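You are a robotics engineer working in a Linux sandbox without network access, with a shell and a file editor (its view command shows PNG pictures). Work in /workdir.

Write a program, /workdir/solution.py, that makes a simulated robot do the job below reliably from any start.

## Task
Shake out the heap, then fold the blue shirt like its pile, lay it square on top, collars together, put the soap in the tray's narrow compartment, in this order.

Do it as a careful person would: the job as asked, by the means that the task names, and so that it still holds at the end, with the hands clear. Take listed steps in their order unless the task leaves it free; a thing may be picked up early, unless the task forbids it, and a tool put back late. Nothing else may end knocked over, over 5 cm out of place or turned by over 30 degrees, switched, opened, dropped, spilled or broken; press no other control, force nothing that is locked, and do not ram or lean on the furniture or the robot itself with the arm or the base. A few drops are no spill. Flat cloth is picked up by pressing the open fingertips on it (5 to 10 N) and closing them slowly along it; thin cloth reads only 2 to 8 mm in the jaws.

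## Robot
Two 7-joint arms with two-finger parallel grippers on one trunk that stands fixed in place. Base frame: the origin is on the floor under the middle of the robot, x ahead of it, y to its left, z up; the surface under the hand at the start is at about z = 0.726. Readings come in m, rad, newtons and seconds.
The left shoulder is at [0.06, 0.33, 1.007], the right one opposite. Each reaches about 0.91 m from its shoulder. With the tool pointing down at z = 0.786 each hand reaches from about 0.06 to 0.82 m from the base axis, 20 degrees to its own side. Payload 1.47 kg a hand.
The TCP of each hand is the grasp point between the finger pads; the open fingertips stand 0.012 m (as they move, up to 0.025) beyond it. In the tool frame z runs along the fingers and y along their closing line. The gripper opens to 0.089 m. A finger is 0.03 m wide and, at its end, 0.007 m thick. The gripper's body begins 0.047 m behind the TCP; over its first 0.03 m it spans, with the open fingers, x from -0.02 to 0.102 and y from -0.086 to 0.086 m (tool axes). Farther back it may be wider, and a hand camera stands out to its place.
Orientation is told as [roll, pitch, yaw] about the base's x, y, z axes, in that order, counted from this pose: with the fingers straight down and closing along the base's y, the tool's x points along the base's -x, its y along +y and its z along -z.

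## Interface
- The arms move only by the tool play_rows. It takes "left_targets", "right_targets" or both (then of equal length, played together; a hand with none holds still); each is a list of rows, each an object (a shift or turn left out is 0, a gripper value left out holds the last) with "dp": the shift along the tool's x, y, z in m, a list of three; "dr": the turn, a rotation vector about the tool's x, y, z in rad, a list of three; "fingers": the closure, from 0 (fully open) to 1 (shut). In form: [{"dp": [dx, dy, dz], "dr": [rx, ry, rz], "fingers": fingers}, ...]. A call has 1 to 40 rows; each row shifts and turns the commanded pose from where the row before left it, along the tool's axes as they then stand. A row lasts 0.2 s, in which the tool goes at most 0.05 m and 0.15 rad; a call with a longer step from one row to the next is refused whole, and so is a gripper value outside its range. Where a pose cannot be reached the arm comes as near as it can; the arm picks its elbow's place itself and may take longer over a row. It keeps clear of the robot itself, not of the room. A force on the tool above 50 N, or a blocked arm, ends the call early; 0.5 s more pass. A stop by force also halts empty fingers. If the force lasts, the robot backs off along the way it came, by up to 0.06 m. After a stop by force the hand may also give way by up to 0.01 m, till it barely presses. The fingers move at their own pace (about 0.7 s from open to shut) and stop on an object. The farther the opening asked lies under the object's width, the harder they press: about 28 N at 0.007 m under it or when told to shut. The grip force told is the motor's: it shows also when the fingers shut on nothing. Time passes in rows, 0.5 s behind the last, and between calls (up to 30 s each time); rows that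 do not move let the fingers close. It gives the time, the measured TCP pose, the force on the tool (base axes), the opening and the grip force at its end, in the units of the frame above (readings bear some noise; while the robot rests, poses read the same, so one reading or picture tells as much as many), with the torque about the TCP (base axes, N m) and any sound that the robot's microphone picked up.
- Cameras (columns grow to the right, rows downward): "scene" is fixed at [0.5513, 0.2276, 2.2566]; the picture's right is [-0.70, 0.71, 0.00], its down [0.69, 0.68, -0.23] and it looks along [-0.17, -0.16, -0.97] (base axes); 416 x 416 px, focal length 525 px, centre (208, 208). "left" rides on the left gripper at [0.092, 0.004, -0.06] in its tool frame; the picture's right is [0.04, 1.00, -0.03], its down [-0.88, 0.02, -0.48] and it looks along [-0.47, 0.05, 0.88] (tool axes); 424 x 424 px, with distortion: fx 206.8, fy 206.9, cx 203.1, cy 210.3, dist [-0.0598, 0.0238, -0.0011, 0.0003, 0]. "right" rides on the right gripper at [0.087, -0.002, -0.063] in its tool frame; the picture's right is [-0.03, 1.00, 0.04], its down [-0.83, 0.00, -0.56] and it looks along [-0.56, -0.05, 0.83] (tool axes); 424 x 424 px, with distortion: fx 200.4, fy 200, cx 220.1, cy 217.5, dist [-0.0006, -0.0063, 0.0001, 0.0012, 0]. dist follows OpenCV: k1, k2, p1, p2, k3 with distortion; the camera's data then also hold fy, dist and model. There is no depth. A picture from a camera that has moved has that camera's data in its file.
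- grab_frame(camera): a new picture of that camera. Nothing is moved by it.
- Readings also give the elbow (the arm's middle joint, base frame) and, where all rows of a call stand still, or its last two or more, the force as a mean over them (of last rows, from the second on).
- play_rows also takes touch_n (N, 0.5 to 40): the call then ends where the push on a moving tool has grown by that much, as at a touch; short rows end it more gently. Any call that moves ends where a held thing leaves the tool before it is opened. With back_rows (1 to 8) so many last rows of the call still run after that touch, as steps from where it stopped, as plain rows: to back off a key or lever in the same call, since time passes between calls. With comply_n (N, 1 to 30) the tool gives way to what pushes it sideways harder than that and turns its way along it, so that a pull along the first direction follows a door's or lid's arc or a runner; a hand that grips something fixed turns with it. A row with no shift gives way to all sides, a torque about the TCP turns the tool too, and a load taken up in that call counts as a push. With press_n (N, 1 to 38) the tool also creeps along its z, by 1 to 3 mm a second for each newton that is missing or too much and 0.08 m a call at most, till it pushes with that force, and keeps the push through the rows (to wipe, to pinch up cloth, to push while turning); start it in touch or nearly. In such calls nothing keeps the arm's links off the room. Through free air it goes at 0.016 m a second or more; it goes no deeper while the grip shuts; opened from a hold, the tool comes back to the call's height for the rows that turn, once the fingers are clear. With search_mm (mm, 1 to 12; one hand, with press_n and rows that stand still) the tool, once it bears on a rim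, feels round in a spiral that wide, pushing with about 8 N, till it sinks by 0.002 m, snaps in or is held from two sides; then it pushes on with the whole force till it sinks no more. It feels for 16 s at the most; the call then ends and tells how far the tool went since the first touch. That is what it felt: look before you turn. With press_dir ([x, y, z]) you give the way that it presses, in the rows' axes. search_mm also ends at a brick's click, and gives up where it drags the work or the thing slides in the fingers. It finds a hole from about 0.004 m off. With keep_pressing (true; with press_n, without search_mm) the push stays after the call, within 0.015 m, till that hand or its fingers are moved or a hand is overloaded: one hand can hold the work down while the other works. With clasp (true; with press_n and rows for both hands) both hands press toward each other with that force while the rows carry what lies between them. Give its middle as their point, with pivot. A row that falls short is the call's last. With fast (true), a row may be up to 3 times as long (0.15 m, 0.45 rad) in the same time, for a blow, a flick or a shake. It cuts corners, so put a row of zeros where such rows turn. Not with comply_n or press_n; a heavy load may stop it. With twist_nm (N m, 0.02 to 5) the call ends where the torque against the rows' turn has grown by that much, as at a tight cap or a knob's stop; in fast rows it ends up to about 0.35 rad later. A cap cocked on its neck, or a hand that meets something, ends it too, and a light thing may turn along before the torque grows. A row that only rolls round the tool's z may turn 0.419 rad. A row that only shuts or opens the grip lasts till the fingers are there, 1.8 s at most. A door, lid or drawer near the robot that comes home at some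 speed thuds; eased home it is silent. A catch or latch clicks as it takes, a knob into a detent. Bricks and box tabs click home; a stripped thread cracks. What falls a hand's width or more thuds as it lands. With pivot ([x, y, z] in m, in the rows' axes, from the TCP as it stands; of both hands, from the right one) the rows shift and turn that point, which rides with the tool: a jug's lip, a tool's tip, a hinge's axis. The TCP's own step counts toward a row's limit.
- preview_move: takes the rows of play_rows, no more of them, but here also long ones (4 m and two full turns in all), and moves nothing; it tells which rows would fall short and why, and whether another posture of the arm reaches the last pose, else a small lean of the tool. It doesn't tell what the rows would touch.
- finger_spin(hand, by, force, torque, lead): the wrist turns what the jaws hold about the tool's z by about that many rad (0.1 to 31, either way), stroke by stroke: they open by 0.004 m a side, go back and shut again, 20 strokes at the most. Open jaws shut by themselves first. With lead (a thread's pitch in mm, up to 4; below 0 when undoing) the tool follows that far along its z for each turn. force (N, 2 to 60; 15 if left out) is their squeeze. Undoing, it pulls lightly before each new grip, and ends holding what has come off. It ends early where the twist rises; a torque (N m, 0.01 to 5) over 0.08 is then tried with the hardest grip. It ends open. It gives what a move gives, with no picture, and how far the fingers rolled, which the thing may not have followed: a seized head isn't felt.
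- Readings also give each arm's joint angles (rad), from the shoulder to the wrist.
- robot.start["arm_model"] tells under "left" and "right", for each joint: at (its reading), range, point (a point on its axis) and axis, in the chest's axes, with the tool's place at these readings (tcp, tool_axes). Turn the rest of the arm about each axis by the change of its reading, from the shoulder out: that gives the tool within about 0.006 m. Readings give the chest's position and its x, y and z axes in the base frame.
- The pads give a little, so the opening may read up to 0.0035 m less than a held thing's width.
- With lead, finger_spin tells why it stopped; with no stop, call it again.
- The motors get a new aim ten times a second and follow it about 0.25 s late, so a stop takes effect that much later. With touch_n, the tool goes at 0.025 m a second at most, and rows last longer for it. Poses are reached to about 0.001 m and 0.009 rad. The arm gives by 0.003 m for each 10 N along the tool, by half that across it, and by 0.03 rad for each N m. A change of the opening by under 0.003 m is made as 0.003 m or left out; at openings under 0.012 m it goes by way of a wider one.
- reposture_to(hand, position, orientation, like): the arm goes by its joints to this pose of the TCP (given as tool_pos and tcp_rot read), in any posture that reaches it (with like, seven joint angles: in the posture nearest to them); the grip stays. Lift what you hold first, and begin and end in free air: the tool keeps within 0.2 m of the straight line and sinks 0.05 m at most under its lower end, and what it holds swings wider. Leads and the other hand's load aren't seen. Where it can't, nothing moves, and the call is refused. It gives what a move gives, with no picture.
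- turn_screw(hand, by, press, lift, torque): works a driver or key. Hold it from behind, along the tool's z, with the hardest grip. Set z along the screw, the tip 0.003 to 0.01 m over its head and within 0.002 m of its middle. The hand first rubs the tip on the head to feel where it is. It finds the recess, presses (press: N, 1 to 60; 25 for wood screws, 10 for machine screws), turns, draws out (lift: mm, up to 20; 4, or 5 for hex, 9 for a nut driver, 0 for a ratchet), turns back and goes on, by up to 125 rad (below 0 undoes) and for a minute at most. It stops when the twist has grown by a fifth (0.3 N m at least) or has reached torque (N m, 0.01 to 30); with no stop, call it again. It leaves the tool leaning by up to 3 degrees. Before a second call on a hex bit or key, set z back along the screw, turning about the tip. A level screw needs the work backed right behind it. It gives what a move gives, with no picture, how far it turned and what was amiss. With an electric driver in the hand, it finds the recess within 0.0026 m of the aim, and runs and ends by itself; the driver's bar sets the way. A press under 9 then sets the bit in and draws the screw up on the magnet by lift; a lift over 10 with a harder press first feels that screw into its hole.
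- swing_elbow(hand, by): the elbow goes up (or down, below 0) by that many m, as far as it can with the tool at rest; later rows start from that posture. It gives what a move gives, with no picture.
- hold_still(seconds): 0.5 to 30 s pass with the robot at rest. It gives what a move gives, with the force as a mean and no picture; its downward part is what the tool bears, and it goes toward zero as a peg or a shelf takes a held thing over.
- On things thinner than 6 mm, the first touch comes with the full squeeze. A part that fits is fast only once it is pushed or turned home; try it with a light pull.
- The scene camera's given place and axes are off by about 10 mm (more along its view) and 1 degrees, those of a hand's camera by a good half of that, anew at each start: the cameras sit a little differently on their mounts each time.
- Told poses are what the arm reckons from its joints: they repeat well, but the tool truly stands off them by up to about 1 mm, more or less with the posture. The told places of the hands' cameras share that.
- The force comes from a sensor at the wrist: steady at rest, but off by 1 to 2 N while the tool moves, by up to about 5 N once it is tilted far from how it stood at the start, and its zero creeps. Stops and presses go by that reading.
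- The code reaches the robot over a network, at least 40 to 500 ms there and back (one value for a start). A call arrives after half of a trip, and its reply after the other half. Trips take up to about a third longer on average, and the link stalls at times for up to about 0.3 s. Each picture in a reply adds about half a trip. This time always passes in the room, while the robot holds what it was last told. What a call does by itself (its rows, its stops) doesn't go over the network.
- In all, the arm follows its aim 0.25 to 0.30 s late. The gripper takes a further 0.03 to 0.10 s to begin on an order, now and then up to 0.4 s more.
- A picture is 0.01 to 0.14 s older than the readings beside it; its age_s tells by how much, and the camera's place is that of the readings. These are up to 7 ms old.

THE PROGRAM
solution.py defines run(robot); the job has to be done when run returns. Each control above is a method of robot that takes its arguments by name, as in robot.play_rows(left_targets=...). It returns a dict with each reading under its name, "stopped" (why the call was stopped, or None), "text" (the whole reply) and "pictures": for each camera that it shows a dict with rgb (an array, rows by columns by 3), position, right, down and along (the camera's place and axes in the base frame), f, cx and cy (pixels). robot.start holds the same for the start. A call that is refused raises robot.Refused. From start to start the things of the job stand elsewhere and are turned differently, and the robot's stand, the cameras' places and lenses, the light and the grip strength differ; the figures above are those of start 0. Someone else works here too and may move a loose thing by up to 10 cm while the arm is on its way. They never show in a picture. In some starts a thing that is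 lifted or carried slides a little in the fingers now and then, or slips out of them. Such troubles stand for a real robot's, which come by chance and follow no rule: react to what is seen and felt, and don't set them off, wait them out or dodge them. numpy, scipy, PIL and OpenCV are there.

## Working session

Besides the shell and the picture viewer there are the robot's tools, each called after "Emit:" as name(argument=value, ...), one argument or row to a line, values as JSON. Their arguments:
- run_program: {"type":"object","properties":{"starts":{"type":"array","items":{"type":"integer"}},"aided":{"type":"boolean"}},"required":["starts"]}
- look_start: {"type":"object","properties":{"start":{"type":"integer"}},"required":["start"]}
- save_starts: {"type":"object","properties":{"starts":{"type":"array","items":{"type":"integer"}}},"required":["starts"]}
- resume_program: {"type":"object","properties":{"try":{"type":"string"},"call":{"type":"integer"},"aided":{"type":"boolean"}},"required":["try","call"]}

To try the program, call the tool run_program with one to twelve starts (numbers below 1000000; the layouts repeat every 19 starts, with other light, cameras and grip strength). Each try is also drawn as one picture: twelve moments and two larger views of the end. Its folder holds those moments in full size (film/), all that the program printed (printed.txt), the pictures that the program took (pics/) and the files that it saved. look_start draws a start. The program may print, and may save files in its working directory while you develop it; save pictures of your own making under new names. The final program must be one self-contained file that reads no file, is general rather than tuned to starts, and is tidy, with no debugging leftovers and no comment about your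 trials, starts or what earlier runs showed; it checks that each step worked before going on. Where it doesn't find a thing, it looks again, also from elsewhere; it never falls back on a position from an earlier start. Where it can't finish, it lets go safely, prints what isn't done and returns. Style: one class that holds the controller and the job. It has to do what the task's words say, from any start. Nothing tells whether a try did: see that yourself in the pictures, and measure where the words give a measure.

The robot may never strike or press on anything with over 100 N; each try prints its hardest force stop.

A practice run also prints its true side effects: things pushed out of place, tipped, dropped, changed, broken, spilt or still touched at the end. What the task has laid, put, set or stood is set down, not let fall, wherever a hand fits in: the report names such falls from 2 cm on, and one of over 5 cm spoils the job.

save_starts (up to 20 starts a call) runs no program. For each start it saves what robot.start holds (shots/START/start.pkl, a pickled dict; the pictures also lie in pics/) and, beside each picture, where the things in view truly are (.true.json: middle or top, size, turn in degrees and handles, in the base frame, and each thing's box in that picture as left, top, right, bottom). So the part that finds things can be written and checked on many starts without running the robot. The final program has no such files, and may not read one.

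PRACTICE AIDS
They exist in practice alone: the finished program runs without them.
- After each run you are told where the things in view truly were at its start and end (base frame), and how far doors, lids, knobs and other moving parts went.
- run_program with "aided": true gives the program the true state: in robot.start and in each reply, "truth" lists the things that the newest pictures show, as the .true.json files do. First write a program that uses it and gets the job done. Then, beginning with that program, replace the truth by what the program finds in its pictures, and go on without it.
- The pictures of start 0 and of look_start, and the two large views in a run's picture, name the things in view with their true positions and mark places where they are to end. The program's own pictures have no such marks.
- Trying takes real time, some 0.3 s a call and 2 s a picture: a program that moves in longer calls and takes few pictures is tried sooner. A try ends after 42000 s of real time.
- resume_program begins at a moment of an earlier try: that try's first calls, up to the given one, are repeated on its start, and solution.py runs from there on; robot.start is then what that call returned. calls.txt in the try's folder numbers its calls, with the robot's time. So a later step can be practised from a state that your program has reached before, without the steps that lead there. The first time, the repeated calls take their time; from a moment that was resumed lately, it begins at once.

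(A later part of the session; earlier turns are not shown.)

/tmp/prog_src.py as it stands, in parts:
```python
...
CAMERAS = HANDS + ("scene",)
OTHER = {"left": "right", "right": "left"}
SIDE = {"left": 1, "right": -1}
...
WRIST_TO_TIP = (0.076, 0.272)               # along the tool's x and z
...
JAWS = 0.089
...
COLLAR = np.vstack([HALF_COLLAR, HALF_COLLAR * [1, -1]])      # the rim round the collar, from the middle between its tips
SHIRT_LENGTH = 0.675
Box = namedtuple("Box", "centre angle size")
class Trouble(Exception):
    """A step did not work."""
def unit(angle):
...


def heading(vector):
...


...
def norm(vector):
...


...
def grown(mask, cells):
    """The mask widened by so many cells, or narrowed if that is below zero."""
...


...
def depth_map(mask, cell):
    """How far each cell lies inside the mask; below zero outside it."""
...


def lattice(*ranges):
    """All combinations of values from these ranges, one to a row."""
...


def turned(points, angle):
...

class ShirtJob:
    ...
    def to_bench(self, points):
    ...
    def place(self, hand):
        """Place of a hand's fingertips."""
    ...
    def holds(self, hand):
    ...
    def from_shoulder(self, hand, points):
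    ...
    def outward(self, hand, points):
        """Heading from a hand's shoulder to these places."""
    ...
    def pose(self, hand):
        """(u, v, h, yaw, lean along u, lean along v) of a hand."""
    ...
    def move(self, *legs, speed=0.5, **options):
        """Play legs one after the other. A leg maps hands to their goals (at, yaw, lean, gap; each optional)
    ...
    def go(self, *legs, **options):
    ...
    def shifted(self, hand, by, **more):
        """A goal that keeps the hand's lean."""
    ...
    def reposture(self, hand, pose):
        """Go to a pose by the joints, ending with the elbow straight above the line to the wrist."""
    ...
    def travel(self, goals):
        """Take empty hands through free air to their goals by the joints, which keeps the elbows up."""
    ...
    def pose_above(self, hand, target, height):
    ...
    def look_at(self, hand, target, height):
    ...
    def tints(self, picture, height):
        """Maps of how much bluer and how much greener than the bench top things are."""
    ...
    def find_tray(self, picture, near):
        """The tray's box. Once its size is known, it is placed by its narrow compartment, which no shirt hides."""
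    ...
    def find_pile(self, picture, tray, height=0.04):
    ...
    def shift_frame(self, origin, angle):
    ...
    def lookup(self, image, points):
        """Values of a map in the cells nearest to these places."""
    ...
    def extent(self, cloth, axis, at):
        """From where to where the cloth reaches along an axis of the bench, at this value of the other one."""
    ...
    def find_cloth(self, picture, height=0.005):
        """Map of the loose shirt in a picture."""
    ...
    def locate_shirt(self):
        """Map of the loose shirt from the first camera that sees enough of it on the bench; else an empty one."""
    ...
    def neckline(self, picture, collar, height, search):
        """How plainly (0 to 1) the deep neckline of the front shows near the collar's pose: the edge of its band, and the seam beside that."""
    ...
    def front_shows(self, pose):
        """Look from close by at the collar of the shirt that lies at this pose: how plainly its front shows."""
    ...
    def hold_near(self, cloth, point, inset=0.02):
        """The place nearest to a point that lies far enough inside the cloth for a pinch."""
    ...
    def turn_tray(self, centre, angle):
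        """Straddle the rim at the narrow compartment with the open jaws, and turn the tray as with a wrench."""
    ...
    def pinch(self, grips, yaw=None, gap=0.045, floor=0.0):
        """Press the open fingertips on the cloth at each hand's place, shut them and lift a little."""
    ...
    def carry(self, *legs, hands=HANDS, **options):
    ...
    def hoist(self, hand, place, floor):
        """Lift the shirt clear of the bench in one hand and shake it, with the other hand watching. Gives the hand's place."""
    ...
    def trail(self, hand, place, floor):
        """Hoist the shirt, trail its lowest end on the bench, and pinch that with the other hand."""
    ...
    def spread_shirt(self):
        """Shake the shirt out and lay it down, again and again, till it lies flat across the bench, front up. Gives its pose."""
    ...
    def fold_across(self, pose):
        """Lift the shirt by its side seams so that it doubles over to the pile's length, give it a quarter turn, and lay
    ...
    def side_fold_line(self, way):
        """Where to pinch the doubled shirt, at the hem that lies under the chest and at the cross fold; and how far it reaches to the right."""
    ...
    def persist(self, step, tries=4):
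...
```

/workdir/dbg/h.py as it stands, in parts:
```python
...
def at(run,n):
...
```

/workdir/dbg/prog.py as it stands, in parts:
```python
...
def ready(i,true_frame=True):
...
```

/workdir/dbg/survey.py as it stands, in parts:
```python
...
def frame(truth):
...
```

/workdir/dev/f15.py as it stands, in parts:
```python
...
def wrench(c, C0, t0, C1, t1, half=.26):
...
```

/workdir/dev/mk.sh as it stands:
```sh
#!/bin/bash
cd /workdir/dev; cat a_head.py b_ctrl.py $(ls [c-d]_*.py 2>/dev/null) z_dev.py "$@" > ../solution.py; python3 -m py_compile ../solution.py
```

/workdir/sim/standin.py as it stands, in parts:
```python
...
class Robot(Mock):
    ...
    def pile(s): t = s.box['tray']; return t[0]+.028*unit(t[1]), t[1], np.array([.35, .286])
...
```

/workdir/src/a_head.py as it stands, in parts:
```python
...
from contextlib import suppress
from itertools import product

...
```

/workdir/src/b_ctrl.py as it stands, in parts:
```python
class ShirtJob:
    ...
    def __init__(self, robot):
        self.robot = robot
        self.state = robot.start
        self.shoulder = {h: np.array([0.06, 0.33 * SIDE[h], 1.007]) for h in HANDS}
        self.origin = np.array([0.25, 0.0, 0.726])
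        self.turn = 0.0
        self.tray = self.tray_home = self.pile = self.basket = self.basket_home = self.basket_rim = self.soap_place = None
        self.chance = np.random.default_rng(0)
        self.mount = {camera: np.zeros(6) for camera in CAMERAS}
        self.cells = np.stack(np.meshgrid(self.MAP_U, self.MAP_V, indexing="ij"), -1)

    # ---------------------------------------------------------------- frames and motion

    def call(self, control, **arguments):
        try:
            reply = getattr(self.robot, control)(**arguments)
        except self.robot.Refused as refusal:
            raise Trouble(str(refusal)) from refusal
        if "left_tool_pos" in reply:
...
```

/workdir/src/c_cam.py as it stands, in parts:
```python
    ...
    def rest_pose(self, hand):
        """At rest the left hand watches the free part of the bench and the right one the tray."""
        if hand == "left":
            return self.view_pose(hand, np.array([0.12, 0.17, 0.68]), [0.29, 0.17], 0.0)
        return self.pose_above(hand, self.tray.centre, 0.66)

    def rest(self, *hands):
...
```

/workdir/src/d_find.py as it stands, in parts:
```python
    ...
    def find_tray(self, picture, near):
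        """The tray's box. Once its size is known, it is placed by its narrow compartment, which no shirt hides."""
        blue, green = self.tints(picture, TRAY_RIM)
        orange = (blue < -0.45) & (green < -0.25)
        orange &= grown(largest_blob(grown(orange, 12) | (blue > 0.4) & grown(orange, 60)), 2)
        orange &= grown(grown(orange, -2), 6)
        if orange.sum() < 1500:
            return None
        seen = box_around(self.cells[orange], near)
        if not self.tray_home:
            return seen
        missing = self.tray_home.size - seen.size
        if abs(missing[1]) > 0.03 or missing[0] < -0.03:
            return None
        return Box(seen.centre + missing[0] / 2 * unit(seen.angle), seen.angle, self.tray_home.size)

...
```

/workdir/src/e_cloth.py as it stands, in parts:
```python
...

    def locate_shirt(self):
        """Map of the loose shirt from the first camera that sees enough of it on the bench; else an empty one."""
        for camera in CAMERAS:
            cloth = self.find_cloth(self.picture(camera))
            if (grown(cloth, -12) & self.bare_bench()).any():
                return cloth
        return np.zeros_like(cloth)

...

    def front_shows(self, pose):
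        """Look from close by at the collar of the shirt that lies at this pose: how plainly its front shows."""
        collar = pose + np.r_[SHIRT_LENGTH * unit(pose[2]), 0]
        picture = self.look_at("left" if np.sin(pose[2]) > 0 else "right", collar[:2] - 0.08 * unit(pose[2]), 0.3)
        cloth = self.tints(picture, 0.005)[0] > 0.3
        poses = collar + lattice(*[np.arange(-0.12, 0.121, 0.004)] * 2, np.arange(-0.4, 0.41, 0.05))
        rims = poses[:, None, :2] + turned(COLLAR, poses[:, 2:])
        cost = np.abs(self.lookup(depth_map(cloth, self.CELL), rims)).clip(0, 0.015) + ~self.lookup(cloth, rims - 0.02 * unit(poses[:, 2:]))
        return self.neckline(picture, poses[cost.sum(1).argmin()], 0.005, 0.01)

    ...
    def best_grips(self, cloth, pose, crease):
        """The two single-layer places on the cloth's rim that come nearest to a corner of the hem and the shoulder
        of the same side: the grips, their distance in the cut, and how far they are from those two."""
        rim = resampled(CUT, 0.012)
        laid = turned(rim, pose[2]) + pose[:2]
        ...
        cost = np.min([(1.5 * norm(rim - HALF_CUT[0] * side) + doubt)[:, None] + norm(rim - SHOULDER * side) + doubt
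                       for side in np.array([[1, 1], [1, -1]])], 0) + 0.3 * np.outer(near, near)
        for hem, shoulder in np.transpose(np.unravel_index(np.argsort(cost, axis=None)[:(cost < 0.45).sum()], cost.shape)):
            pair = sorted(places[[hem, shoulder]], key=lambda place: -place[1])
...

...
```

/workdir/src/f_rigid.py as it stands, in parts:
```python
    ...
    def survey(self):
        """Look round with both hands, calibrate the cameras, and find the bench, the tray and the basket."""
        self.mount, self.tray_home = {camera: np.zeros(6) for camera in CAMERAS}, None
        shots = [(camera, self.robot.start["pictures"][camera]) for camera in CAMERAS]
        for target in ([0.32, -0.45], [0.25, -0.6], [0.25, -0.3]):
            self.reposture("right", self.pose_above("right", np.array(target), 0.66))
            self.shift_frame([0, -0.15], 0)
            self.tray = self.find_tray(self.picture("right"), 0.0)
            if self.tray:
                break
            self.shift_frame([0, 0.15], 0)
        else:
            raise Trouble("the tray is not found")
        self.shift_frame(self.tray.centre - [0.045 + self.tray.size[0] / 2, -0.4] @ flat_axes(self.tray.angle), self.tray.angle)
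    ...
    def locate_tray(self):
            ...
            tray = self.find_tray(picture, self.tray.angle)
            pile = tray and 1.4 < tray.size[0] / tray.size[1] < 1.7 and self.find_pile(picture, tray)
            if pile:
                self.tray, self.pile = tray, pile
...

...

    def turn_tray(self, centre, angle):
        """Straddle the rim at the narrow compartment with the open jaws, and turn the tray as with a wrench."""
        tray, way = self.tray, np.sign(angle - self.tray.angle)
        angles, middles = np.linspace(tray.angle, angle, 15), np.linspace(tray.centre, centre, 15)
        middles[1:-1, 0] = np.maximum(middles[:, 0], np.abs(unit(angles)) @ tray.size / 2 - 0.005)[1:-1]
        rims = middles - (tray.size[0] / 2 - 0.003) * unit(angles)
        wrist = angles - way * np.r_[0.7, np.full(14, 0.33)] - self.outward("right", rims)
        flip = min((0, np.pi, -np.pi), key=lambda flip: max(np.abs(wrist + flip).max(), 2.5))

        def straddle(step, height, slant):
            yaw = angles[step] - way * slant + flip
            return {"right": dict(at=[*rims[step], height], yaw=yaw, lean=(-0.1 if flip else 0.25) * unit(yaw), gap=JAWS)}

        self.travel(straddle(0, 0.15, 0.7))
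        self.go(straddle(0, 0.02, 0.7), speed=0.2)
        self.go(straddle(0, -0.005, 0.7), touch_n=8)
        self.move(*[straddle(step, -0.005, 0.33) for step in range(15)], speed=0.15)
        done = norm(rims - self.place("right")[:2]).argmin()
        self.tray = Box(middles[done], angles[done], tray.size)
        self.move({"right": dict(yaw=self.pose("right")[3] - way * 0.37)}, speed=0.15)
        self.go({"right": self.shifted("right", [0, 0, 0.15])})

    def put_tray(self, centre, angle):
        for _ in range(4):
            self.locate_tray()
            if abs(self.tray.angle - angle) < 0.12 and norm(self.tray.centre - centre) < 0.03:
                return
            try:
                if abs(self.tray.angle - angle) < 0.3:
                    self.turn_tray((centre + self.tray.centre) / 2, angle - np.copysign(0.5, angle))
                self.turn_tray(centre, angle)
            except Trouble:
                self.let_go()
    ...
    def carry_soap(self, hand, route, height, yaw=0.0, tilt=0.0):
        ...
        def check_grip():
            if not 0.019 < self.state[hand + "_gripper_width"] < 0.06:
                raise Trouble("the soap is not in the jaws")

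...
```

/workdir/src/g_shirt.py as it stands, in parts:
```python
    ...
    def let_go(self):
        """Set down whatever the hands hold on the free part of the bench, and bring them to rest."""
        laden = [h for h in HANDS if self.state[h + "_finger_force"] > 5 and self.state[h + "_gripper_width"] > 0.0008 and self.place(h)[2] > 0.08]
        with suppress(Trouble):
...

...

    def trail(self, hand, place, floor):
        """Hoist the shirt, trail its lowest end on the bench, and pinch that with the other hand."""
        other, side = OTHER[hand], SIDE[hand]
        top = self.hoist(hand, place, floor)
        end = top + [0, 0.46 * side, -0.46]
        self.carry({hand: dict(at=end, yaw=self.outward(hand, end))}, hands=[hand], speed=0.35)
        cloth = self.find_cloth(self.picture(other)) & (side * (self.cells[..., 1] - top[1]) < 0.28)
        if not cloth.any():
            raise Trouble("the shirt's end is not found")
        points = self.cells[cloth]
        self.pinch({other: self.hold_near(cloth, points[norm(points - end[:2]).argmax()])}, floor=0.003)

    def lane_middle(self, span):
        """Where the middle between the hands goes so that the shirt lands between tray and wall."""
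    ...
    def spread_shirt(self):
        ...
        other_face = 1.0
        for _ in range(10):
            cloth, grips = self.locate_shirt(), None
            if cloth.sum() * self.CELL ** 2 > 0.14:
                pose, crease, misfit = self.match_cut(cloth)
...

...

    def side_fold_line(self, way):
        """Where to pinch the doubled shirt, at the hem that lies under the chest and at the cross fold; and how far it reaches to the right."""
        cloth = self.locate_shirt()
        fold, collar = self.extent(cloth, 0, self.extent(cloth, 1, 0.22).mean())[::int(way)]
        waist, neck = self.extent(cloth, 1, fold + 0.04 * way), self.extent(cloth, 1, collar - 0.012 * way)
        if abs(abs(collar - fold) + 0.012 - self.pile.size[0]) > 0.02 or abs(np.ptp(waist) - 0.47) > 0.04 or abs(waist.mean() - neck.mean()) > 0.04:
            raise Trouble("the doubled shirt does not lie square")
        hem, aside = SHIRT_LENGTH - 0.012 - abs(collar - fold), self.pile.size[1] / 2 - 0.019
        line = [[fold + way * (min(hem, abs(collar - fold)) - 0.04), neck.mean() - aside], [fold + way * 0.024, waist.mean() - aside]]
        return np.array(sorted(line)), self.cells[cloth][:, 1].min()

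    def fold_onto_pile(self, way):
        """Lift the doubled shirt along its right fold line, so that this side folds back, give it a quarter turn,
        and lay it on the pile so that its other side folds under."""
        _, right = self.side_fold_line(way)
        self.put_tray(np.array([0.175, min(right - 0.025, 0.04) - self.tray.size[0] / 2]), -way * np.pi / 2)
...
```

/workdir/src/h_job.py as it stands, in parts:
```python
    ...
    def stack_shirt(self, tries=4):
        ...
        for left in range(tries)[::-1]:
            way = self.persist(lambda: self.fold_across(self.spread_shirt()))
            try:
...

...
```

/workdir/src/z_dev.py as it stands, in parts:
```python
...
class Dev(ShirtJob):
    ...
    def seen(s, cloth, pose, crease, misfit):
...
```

```bash
cd /workdir; ./ed <<'E'
rep('''        orange = (blue < -0.45) & (green < -0.25)
''','''        orange = -np.max([blue + green, 2.5 * blue, 5 * green], 0)
        orange = orange > np.clip(0.45 * np.percentile(orange, 99.3), 0.35, 0.7)
''')
rep('''        if not self.tray_home:
            return seen
''','''        if not self.tray_home:
            return seen if 1.35 < seen.size[0] / seen.size[1] < 1.75 and 0.25 < seen.size[1] < 0.38 else None
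''')
rep('''            pile = tray and 1.4 < tray.size[0] / tray.size[1] < 1.7 and self.find_pile(picture, tray)
''','''            pile = tray and self.find_pile(picture, tray)
''')
rep('''        self.origin = np.array([0.25, 0.0, 0.726])
        self.turn = 0.0
        self.tray = self.tray_home = self.pile = self.basket = self.basket_home = self.basket_rim = self.soap_place = None
        self.chance = np.random.default_rng(0)
        self.mount = {camera: np.zeros(6) for camera in CAMERAS}
        self.cells = np.stack(np.meshgrid(self.MAP_U, self.MAP_V, indexing="ij"), -1)
''','''        self.chance = np.random.default_rng(0)
        self.cells = np.stack(np.meshgrid(self.MAP_U, self.MAP_V, indexing="ij"), -1)
        self.shakes_left = 24
        self.forget()

    def forget(self):
        """Know nothing of the room but that there is a bench ahead."""
        self.origin, self.turn = np.array([0.25, -0.15, 0.726]), 0.0
        self.mount = {camera: np.zeros(6) for camera in CAMERAS}
        self.tray = self.tray_home = self.pile = self.basket = self.basket_home = self.basket_rim = self.soap_place = None
''')
rep('''        self.mount, self.tray_home = {camera: np.zeros(6) for camera in CAMERAS}, None
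''','''        self.forget()
''')
rep('''        for target in ([0.32, -0.45], [0.25, -0.6], [0.25, -0.3]):
            self.reposture("right", self.pose_above("right", np.array(target), 0.66))
            self.shift_frame([0, -0.15], 0)
''','''        for target in ([0.32, -0.3], [0.25, -0.45], [0.25, -0.15], [0.45, -0.35]):
            self.reposture("right", self.pose_above("right", target + 0.02 * self.chance.normal(size=2), 0.66))
''')
rep('''                break
            self.shift_frame([0, 0.15], 0)
''','''                break
''')
rep('''        return self.pose_above(hand, self.tray.centre, 0.66)
''','''        return self.pose_above(hand, self.tray.centre if self.tray else np.array([0.29, -0.4]), 0.66)
''')
rep('''if self.state[h + "_finger_force"] > 5 and self.state[h + "_gripper_width"] > 0.0008 and self.place(h)[2] > 0.08]''',
    '''if self.place(h)[2] > 0.08 and (self.holds(h) or self.holds_soap(h))]''')
put('''    def holds_soap(self, hand):
        return 0.019 < self.state[hand + "_gripper_width"] < 0.06 and self.state[hand + "_finger_force"] > 5
''','holds')
rep('''            if not 0.019 < self.state[hand + "_gripper_width"] < 0.06:
''','''            if not self.holds_soap(hand):
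''')
put('''    def trail(self, hand, place, floor):
        """Hoist the shirt, trail its lowest end on the bench, lower if it hangs short, and pinch that end with the other hand."""
        other, side = OTHER[hand], SIDE[hand]
        top = self.hoist(hand, place, floor)
        for lower in (0.0, 0.22):
            path = top + [[0, 0, -lower], [0, 0.46 * side, -0.46 - lower]]
            self.carry(*[{hand: dict(at=at, yaw=self.outward(hand, at))} for at in path], hands=[hand], speed=0.35)
            cloth = self.find_cloth(self.picture(other)) & (side * (self.cells[..., 1] - top[1]) < 0.28)
            if grown(cloth, -12).any():
                points = self.cells[cloth]
                return self.pinch({other: self.hold_near(cloth, points[norm(points - path[1, :2]).argmax()])}, floor=0.003)
        raise Trouble("the shirt's end is not found")
''')
rep('''+ 0.3 * np.outer(near, near)
''','''+ 0.3 * np.outer(near, near) + (norm(rim[:, None] - rim) < 0.46)
''')
rep('''        for _ in range(10):
            cloth, grips = self.locate_shirt(), None
''','''        while self.shakes_left:
            self.shakes_left -= 1
            cloth, grips = self.locate_shirt(), None
''')
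rep("self.persist(lambda: self.fold_across(self.spread_shirt()))","self.persist(lambda: self.fold_across(self.spread_shirt()), 12)")
put('''    def find_collar(self, cloth, near, search):
        """The pose of the collar on the cloth's rim, within so much of a pose."""
        poses = near + lattice(*[np.linspace(-search, search, 61)] * 2, np.arange(-0.4, 0.41, 0.05))
        rims = poses[:, None, :2] + turned(COLLAR, poses[:, 2:])
        cost = np.abs(self.lookup(depth_map(cloth, self.CELL), rims)).clip(0, 0.015) + ~self.lookup(cloth, rims - 0.02 * unit(poses[:, 2:]))
        return poses[cost.sum(1).argmin()]
''','locate_shirt')
put('''    def front_shows(self, pose):
        """Look from close by at the collar of the shirt that lies at this pose: how plainly its front shows."""
        collar = pose + np.r_[SHIRT_LENGTH * unit(pose[2]), 0]
        picture = self.look_at("left" if np.sin(pose[2]) > 0 else "right", collar[:2] - 0.08 * unit(pose[2]), 0.3)
        return self.neckline(picture, self.find_collar(self.tints(picture, 0.005)[0] > 0.3, collar, 0.12), 0.005, 0.01)
''')
put('''    def side_fold_line(self, way):
        """Where to pinch the doubled shirt, at the hem that lies under the chest and at the cross fold; and how far it reaches to the right."""
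        cloth = self.locate_shirt()
        middle = self.extent(cloth, 1, 0.22).mean()
        across = middle + np.linspace(-0.15, 0.15, 7)
        folds, tops = np.transpose([self.extent(cloth, 0, v)[::int(way)] for v in across])
        fold, angle = np.array([folds.mean(), middle]), heading(way * np.array([1, -np.polyfit(across, folds, 1)[0]]))
        length, neck = turned(self.find_collar(cloth, [tops[3] + 0.02 * way, middle, angle], 0.06)[:2] - fold, -angle)
        waist = self.extent(cloth, 1, fold[0] + 0.05 * way)
        if abs(length - 0.008 - self.pile.size[0]) > 0.02 or abs(np.ptp(waist) - 0.48) > 0.04 or abs(way * (waist.mean() - middle) - neck) > 0.04:
            raise Trouble("the doubled shirt does not lie square")
        aside = neck - way * (self.pile.size[1] / 2 - 0.008)
        line = fold + turned(np.array([[0.024, aside], [min(SHIRT_LENGTH - length, length - 0.02) - 0.035, aside]]), angle)
        return line[::int(way)], self.cells[cloth][:, 1].min()
''')
put('''    def turn_tray(self, centre, angle):
        """Straddle the rim at the narrow compartment with the open jaws, and turn the tray as with a wrench. The hold, the
        hand's lean and the tray's path are chosen to keep the wrist away from the shoulder and the camera off the pile."""
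        tray, way, share = self.tray, np.sign(angle - self.tray.angle), np.linspace(0, 1, 21)
        angles, leans = tray.angle + share * (angle - tray.angle), np.linspace(-0.12, 0.12, 13)[:, None]

        def plan(flip, aside, bulge):
            middles = tray.centre + np.outer(share, centre - tray.centre) + np.outer(np.sin(np.pi * share), [bulge * np.ptp(angles), 0])
            rims, yaws = middles + turned(np.array([0.003 - tray.size[0] / 2, aside]), angles), angles - 0.33 * way + flip
            room = norm(self.from_shoulder("right", rims - WRIST_TO_TIP[1] * leans[..., None] * unit(yaws)))
            cramp = 200 * (0.33 - room).clip(0) ** 2 + 5 * (leans - (0 if flip else 0.1)) ** 2
            twist = np.abs(yaws - 0.3 * way * (share == 0) - self.outward("right", rims)).max()
            return cramp.min(0).max() + 4 * max(twist - 2.4, 0) ** 2 + abs(aside) + bulge, middles, rims, yaws, leans[cramp.argmin(0), 0]

        _, middles, rims, yaws, leans = min(starmap(plan, product((0, np.pi, -np.pi), (0, 0.035, -0.035, 0.07, -0.07), (0.04, 0.07, 0.1))), key=lambda p: p[0])

        def straddle(step, height, slack=0.0):
            yaw = yaws[step] - way * slack
            return {"right": dict(at=[*rims[step], height], yaw=yaw, lean=leans[step] * unit(yaw), gap=JAWS)}

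        self.travel(straddle(0, 0.15, 0.3))
        self.go(straddle(0, 0.02, 0.3), speed=0.2)
        self.move(straddle(0, -0.012, 0.3), touch_n=4, speed=0.015)
        height = self.place("right")[2] + 0.002
        if height > 0.006:
            raise Trouble("a finger stands on the tray's rim")
        self.move(*[straddle(step, height) for step in range(len(share))], speed=0.15)
        done = norm(rims - self.place("right")[:2]).argmin()
        self.tray = Box(middles[done], angles[done], tray.size)
        self.move({"right": dict(yaw=self.pose("right")[3] - way * 0.25)}, speed=0.15)
        self.go({"right": self.shifted("right", [0, 0, 0.15])})
''')
rep("from itertools import product","from itertools import product, starmap")
E
cat dev/mock.py | cut -c1-220 | head -70
cd dbg; python3 - <<'E'
from h import *
for run,n,way in [('024_21',132,-1),('024_21',256,-1),('024_28',178,1)]:
    c,p,tr=at(run,n); c.picture=lambda k:p; print(c.side_fold_line(way), c.to_bench(tr['blue shirt']['neck']), c.to_bench(tr['blue shirt']['own_corners'])[:2,0])
for run in ('022_0','022_3','022_12','024_21','024_28','024_29'):
    c,p,tr=at(run,2); c.tray_home=None; print(run,c.find_tray(p,0.))
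for i in range(19):
    c,shots,tr=ready(i); p=min([p for n,p in shots if n=='right'],key=lambda p:norm(c.to_bench(p['position'])-[.2,-.35,.66])); t=c.find_tray(p,0.); T=frame(tr)[3]; print(i,t and (t.centre-c.to_bench([*T['centre'][:2],0])[:2],t.size-T['size'][1::-1],round(t.angle,3)))
E
```

```text
"""kinematics-only stand-in: replays the pictures/truth of a saved start; reports reach, joint and elbow trouble"""
import sys,os,json,pickle,importlib.util,numpy as np
sys.path.insert(0,'/workdir/dev')
from fitik import *
TOLD=np.diag([-1.,1,-1])
def segdist(a,b,c,d):
    t=np.linspace(0,1,9)[:,None]; return np.linalg.norm((a+(b-a)*t)[:,None]-(c+(d-c)*t)[None],axis=-1).min()
class Mock:
    class Refused(Exception): pass
    def __init__(s,i):
        s.start=pickle.load(open(f'/workdir/shots/{i}/start.pkl','rb')); s.i=i
        s.truth=sum([json.load(open(f'/workdir/shots/{i}/pics/000_{c}.true.json'))['things'] for c in ('scene','left','right')],[])
        n=[t for t in s.truth if 'narrow' in t['name']][0]; a=np.radians(n['yaw']+90); s.a=a; s.zt=n['top'][2]-.004
        s.tray=np.array(n['top'][:2])+.65*n['size'][0]*np.array([np.cos(a),np.sin(a)])
        s.truth.append(dict(name='orange van tray',centre=[*s.tray,s.zt+.009],yaw=n['yaw'],size=[n['size'][0]*1.032,n['size'][0]*1.58],foot_top_z=[s.zt]))
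        s.start['truth']=s.truth
        s.q={h:np.array(s.start[h+'_joint angles']) for h in M}; s.w={h:.089 for h in M}; s.t=0; s.n=0; s.warn={}
    def flag(s,k,v):
        s.warn[(s.n,k)]=max(s.warn.get((s.n,k),-9),round(float(v),3))
    def links(s,h):
        p,R,P,A=fk(h,s.q[h]); z=R[:,2]
        return [(P[0],P[3],.06),(P[3],P[4],.055),(P[4],P[6]-z*.1,.055),(P[6]-z*.1,P[6],.045),(p-z*.1-R[:,1]*.03,p-z*.1+R[:,1]*.03,.04),(p-z*.06,p-z*.06+R[:,0]*.09,.018),(p-z*.05,p+z*.01,.015)]
    def check(s):
        L={h:s.links(h) for h in M}
        v=np.array([-np.sin(s.a),np.cos(s.a)])
        for a,b,r in L['left'][1:]:
            for p in (a,b):
                d=(p[:2]-s.tray)@v+r-(1.03 if p[2]<.95 else 1.06 if (p[:2]-s.tray)@[v[1],-v[0]]<-.5 else 1.11)
                if d>0:
                    if d>s.warn.get((s.n,'wall'),0): s.warn[(s.n,'at')]=((p-s.o)@s.B+[0,r,0]).round(2)
                    s.flag('wall',d)
        d=min(segdist(a,b,c,e)-r-q for a,b,r in L['left'][1:] for c,e,q in L['right'][1:])
        if d<.02: s.flag('arms',-d)
        for h in M:
            rg=np.array(M[h]['range']); m=np.minimum(s.q[h]-rg[:,0],rg[:,1]-s.q[h])
            if m.min()<.06: s.flag(h[0]+'lim%d'%(m.argmin()+1),-m.min())
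            sh=L[h][0][0]; d=min(segdist(a,b,sh,sh-[0,0,.27])-r-.065 for a,b,r in L[h][2:])
            if d<.02: s.flag(h[0]+'base',-d)
    def reply(s,text=''):
        r=dict(stopped=None,text=text,t=round(s.t,1),pictures={})
        for h in M:
            p,R,P,A=fk(h,s.q[h])
            r.update({h+'_tool_pos':p.tolist(),h+'_tcp_rot':Rot.from_matrix(R@TOLD).as_euler('xyz').tolist(),h+'_wrist_force':[0,0,0],h+'_torque':[0,0,0],h+'_gripper_width':s.w[h],h+'_joint angles':s.q[h].tolist(),h+'_el
        d=np.linalg.norm(np.array(r['left_tool_pos'])-r['right_tool_pos']); f=max(0,d-.44)*100
        r['left_wrist_force'][1]=-f; r['right_wrist_force'][1]=f
        return r
    def play_rows(s,fast=False,**k):
        s.n+=1; hs=[h for h in M if h+'_targets' in k]; cur={h:fk(h,s.q[h])[:2] for h in hs}; text=''
        assert 1<=len(k[hs[0]+'_targets'])<=40 and not (fast and 'press_n' in k)
        for i in range(len(k[hs[0]+'_targets'])):
            dt=.2
            for h in hs:
                row=k[h+'_targets'][i]; p,R=cur[h]; dp=np.array(row['dp']); dr=np.array(row['dr']); q0=s.q[h]
                assert np.linalg.norm(dp)<=(.15 if fast else .05) and np.linalg.norm(dr)<=(.45 if fast else .15),(dp,dr)
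                for u in (.33,.66,1):
                    cur[h]=p+R@dp*u,R@Rot.from_rotvec(dr*u).as_matrix(); s.q[h]=ik(h,s.q[h],*cur[h])
                e=np.linalg.norm(fk(h,s.q[h])[0]-cur[h][0])
                if e>.003: s.flag(h[0]+'short',e)
                if abs(s.q[h]-q0).max()>.7: s.flag(h[0]+'whip',abs(s.q[h]-q0).max())
                dt=max(dt,abs(s.q[h]-q0).max()/1.3)
                if 'fingers' in row:
                    assert 0<=row['fingers']<=1; s.w[h]=max(.003,.089*(1-row['fingers']))
            s.t+=dt; s.check()
        s.t+=1
        return s.reply(text)
    def reposture_to(s,hand,position,orientation,like):
        s.n+=1; s.q[hand]=ik(hand,np.array(like),np.array(position),Rot.from_euler('xyz',orientation).as_matrix()@TOLD,it=50); s.t+=3; s.check()
        e=np.linalg.norm(fk(hand,s.q[hand])[0]-position)
        if e>.003: s.flag('repost',e)
        return s.reply()
(array([[0.17 , 0.138],
       [0.43 , 0.139]]), np.float64(-0.034000000000000696)) [0.12  0.268 0.01 ] [0.145 0.196]
(array([[0.177, 0.148],
       [0.43 , 0.153]]), np.float64(-0.04600000000000071)) [0.112 0.273 0.003] [0.144 0.19 ]
(array([[0.059, 0.134],
       [0.312, 0.135]]), np.float64(-0.02600000000000069)) [0.382 0.266 0.002] [0.353 0.337]
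022_0 Box(centre=array([ 0.363, -0.314]), angle=np.float64(0.029991003443007758), size=array([0.484, 0.316]))
022_3 Box(centre=array([ 0.334, -0.323]), angle=np.float64(-0.06458671644049296), size=array([0.479, 0.311]))
022_12 Box(centre=array([ 0.355, -0.301]), angle=np.float64(-0.06502440696564715), size=array([0.54 , 0.352]))
024_21 Box(centre=array([ 0.353, -0.35 ]), angle=np.float64(0.04542327918774425), size=array([0.521, 0.342]))
024_28 Box(centre=array([ 0.29 , -0.416]), angle=np.float64(-0.09114455777908992), size=array([0.493, 0.323]))
024_29 Box(centre=array([ 0.272, -0.481]), angle=np.float64(-0.13346112223601292), size=array([0.509, 0.337]))
0 (array([ 0.002, -0.004]), array([0.003, 0.003]), np.float64(0.0))
1 (array([-0.001, -0.001]), array([0.002, 0.002]), np.float64(0.0))
2 (array([-0.001, -0.003]), array([0.002, 0.001]), np.float64(-0.006))
3 (array([-0.001, -0.001]), array([0.001, 0.   ]), np.float64(0.006))
4 None
5 (array([-0.002, -0.003]), array([0.004, 0.004]), np.float64(-0.009))
6 (array([-0.001, -0.003]), array([0.003, 0.   ]), np.float64(0.005))
7 (array([ 0., -0.]), array([0.003, 0.002]), np.float64(0.007))
8 (array([-0.002, -0.001]), array([0.001, 0.002]), np.float64(0.0))
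9 (array([-0.001,  0.001]), array([0.002, 0.002]), np.float64(-0.008))
10 (array([ 0.001, -0.002]), array([0.002, 0.   ]), np.float64(0.0))
11 (array([-0.   , -0.002]), array([0.003, 0.001]), np.float64(0.005))
12 (array([ 0.001, -0.001]), array([0.005, 0.002]), np.float64(0.0))
13 (array([-0.   , -0.002]), array([ 0.002, -0.001]), np.float64(0.0))
14 (array([-0.002,  0.002]), array([0.   , 0.004]), np.float64(0.0))
15 (array([-0.   , -0.002]), array([0.002, 0.003]), np.float64(0.0))
16 (array([ 0.   , -0.003]), array([0.006, 0.002]), np.float64(-0.01))
17 (array([-0.001, -0.002]), array([0.007, 0.003]), np.float64(-0.005))
18 (array([-0.   , -0.003]), array([0.002, 0.001]), np.float64(0.0))
```

```bash
cd /workdir; ls src; wc -l src/*; cat src/mk.sh; cat /tmp/e.py; cat ed
```

```text
a_head.py
b_ctrl.py
c_cam.py
d_find.py
e_cloth.py
f_rigid.py
g_shirt.py
h_job.py
mk.sh
z_dev.py
  160 src/a_head.py
  200 src/b_ctrl.py
   90 src/c_cam.py
  101 src/d_find.py
  165 src/e_cloth.py
  204 src/f_rigid.py
  224 src/g_shirt.py
   38 src/h_job.py
    2 src/mk.sh
   75 src/z_dev.py
 1259 total
#!/bin/bash
cd /workdir/src; cat [a-x]_*.py z_dev.py "$@" > ../solution.py; python3 -m py_compile ../solution.py
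def experiment(c):
    c.limit = 12; c.work(); c.look_at('right', c.tray.centre, .5); c.show(height=.058); c.picture('left'); c.show()
#!/bin/bash
cd /workdir; (echo "from dbg.ed import *"; cat) | tee /tmp/last_ed.py | python3 - && src/mk.sh /tmp/e.py
```

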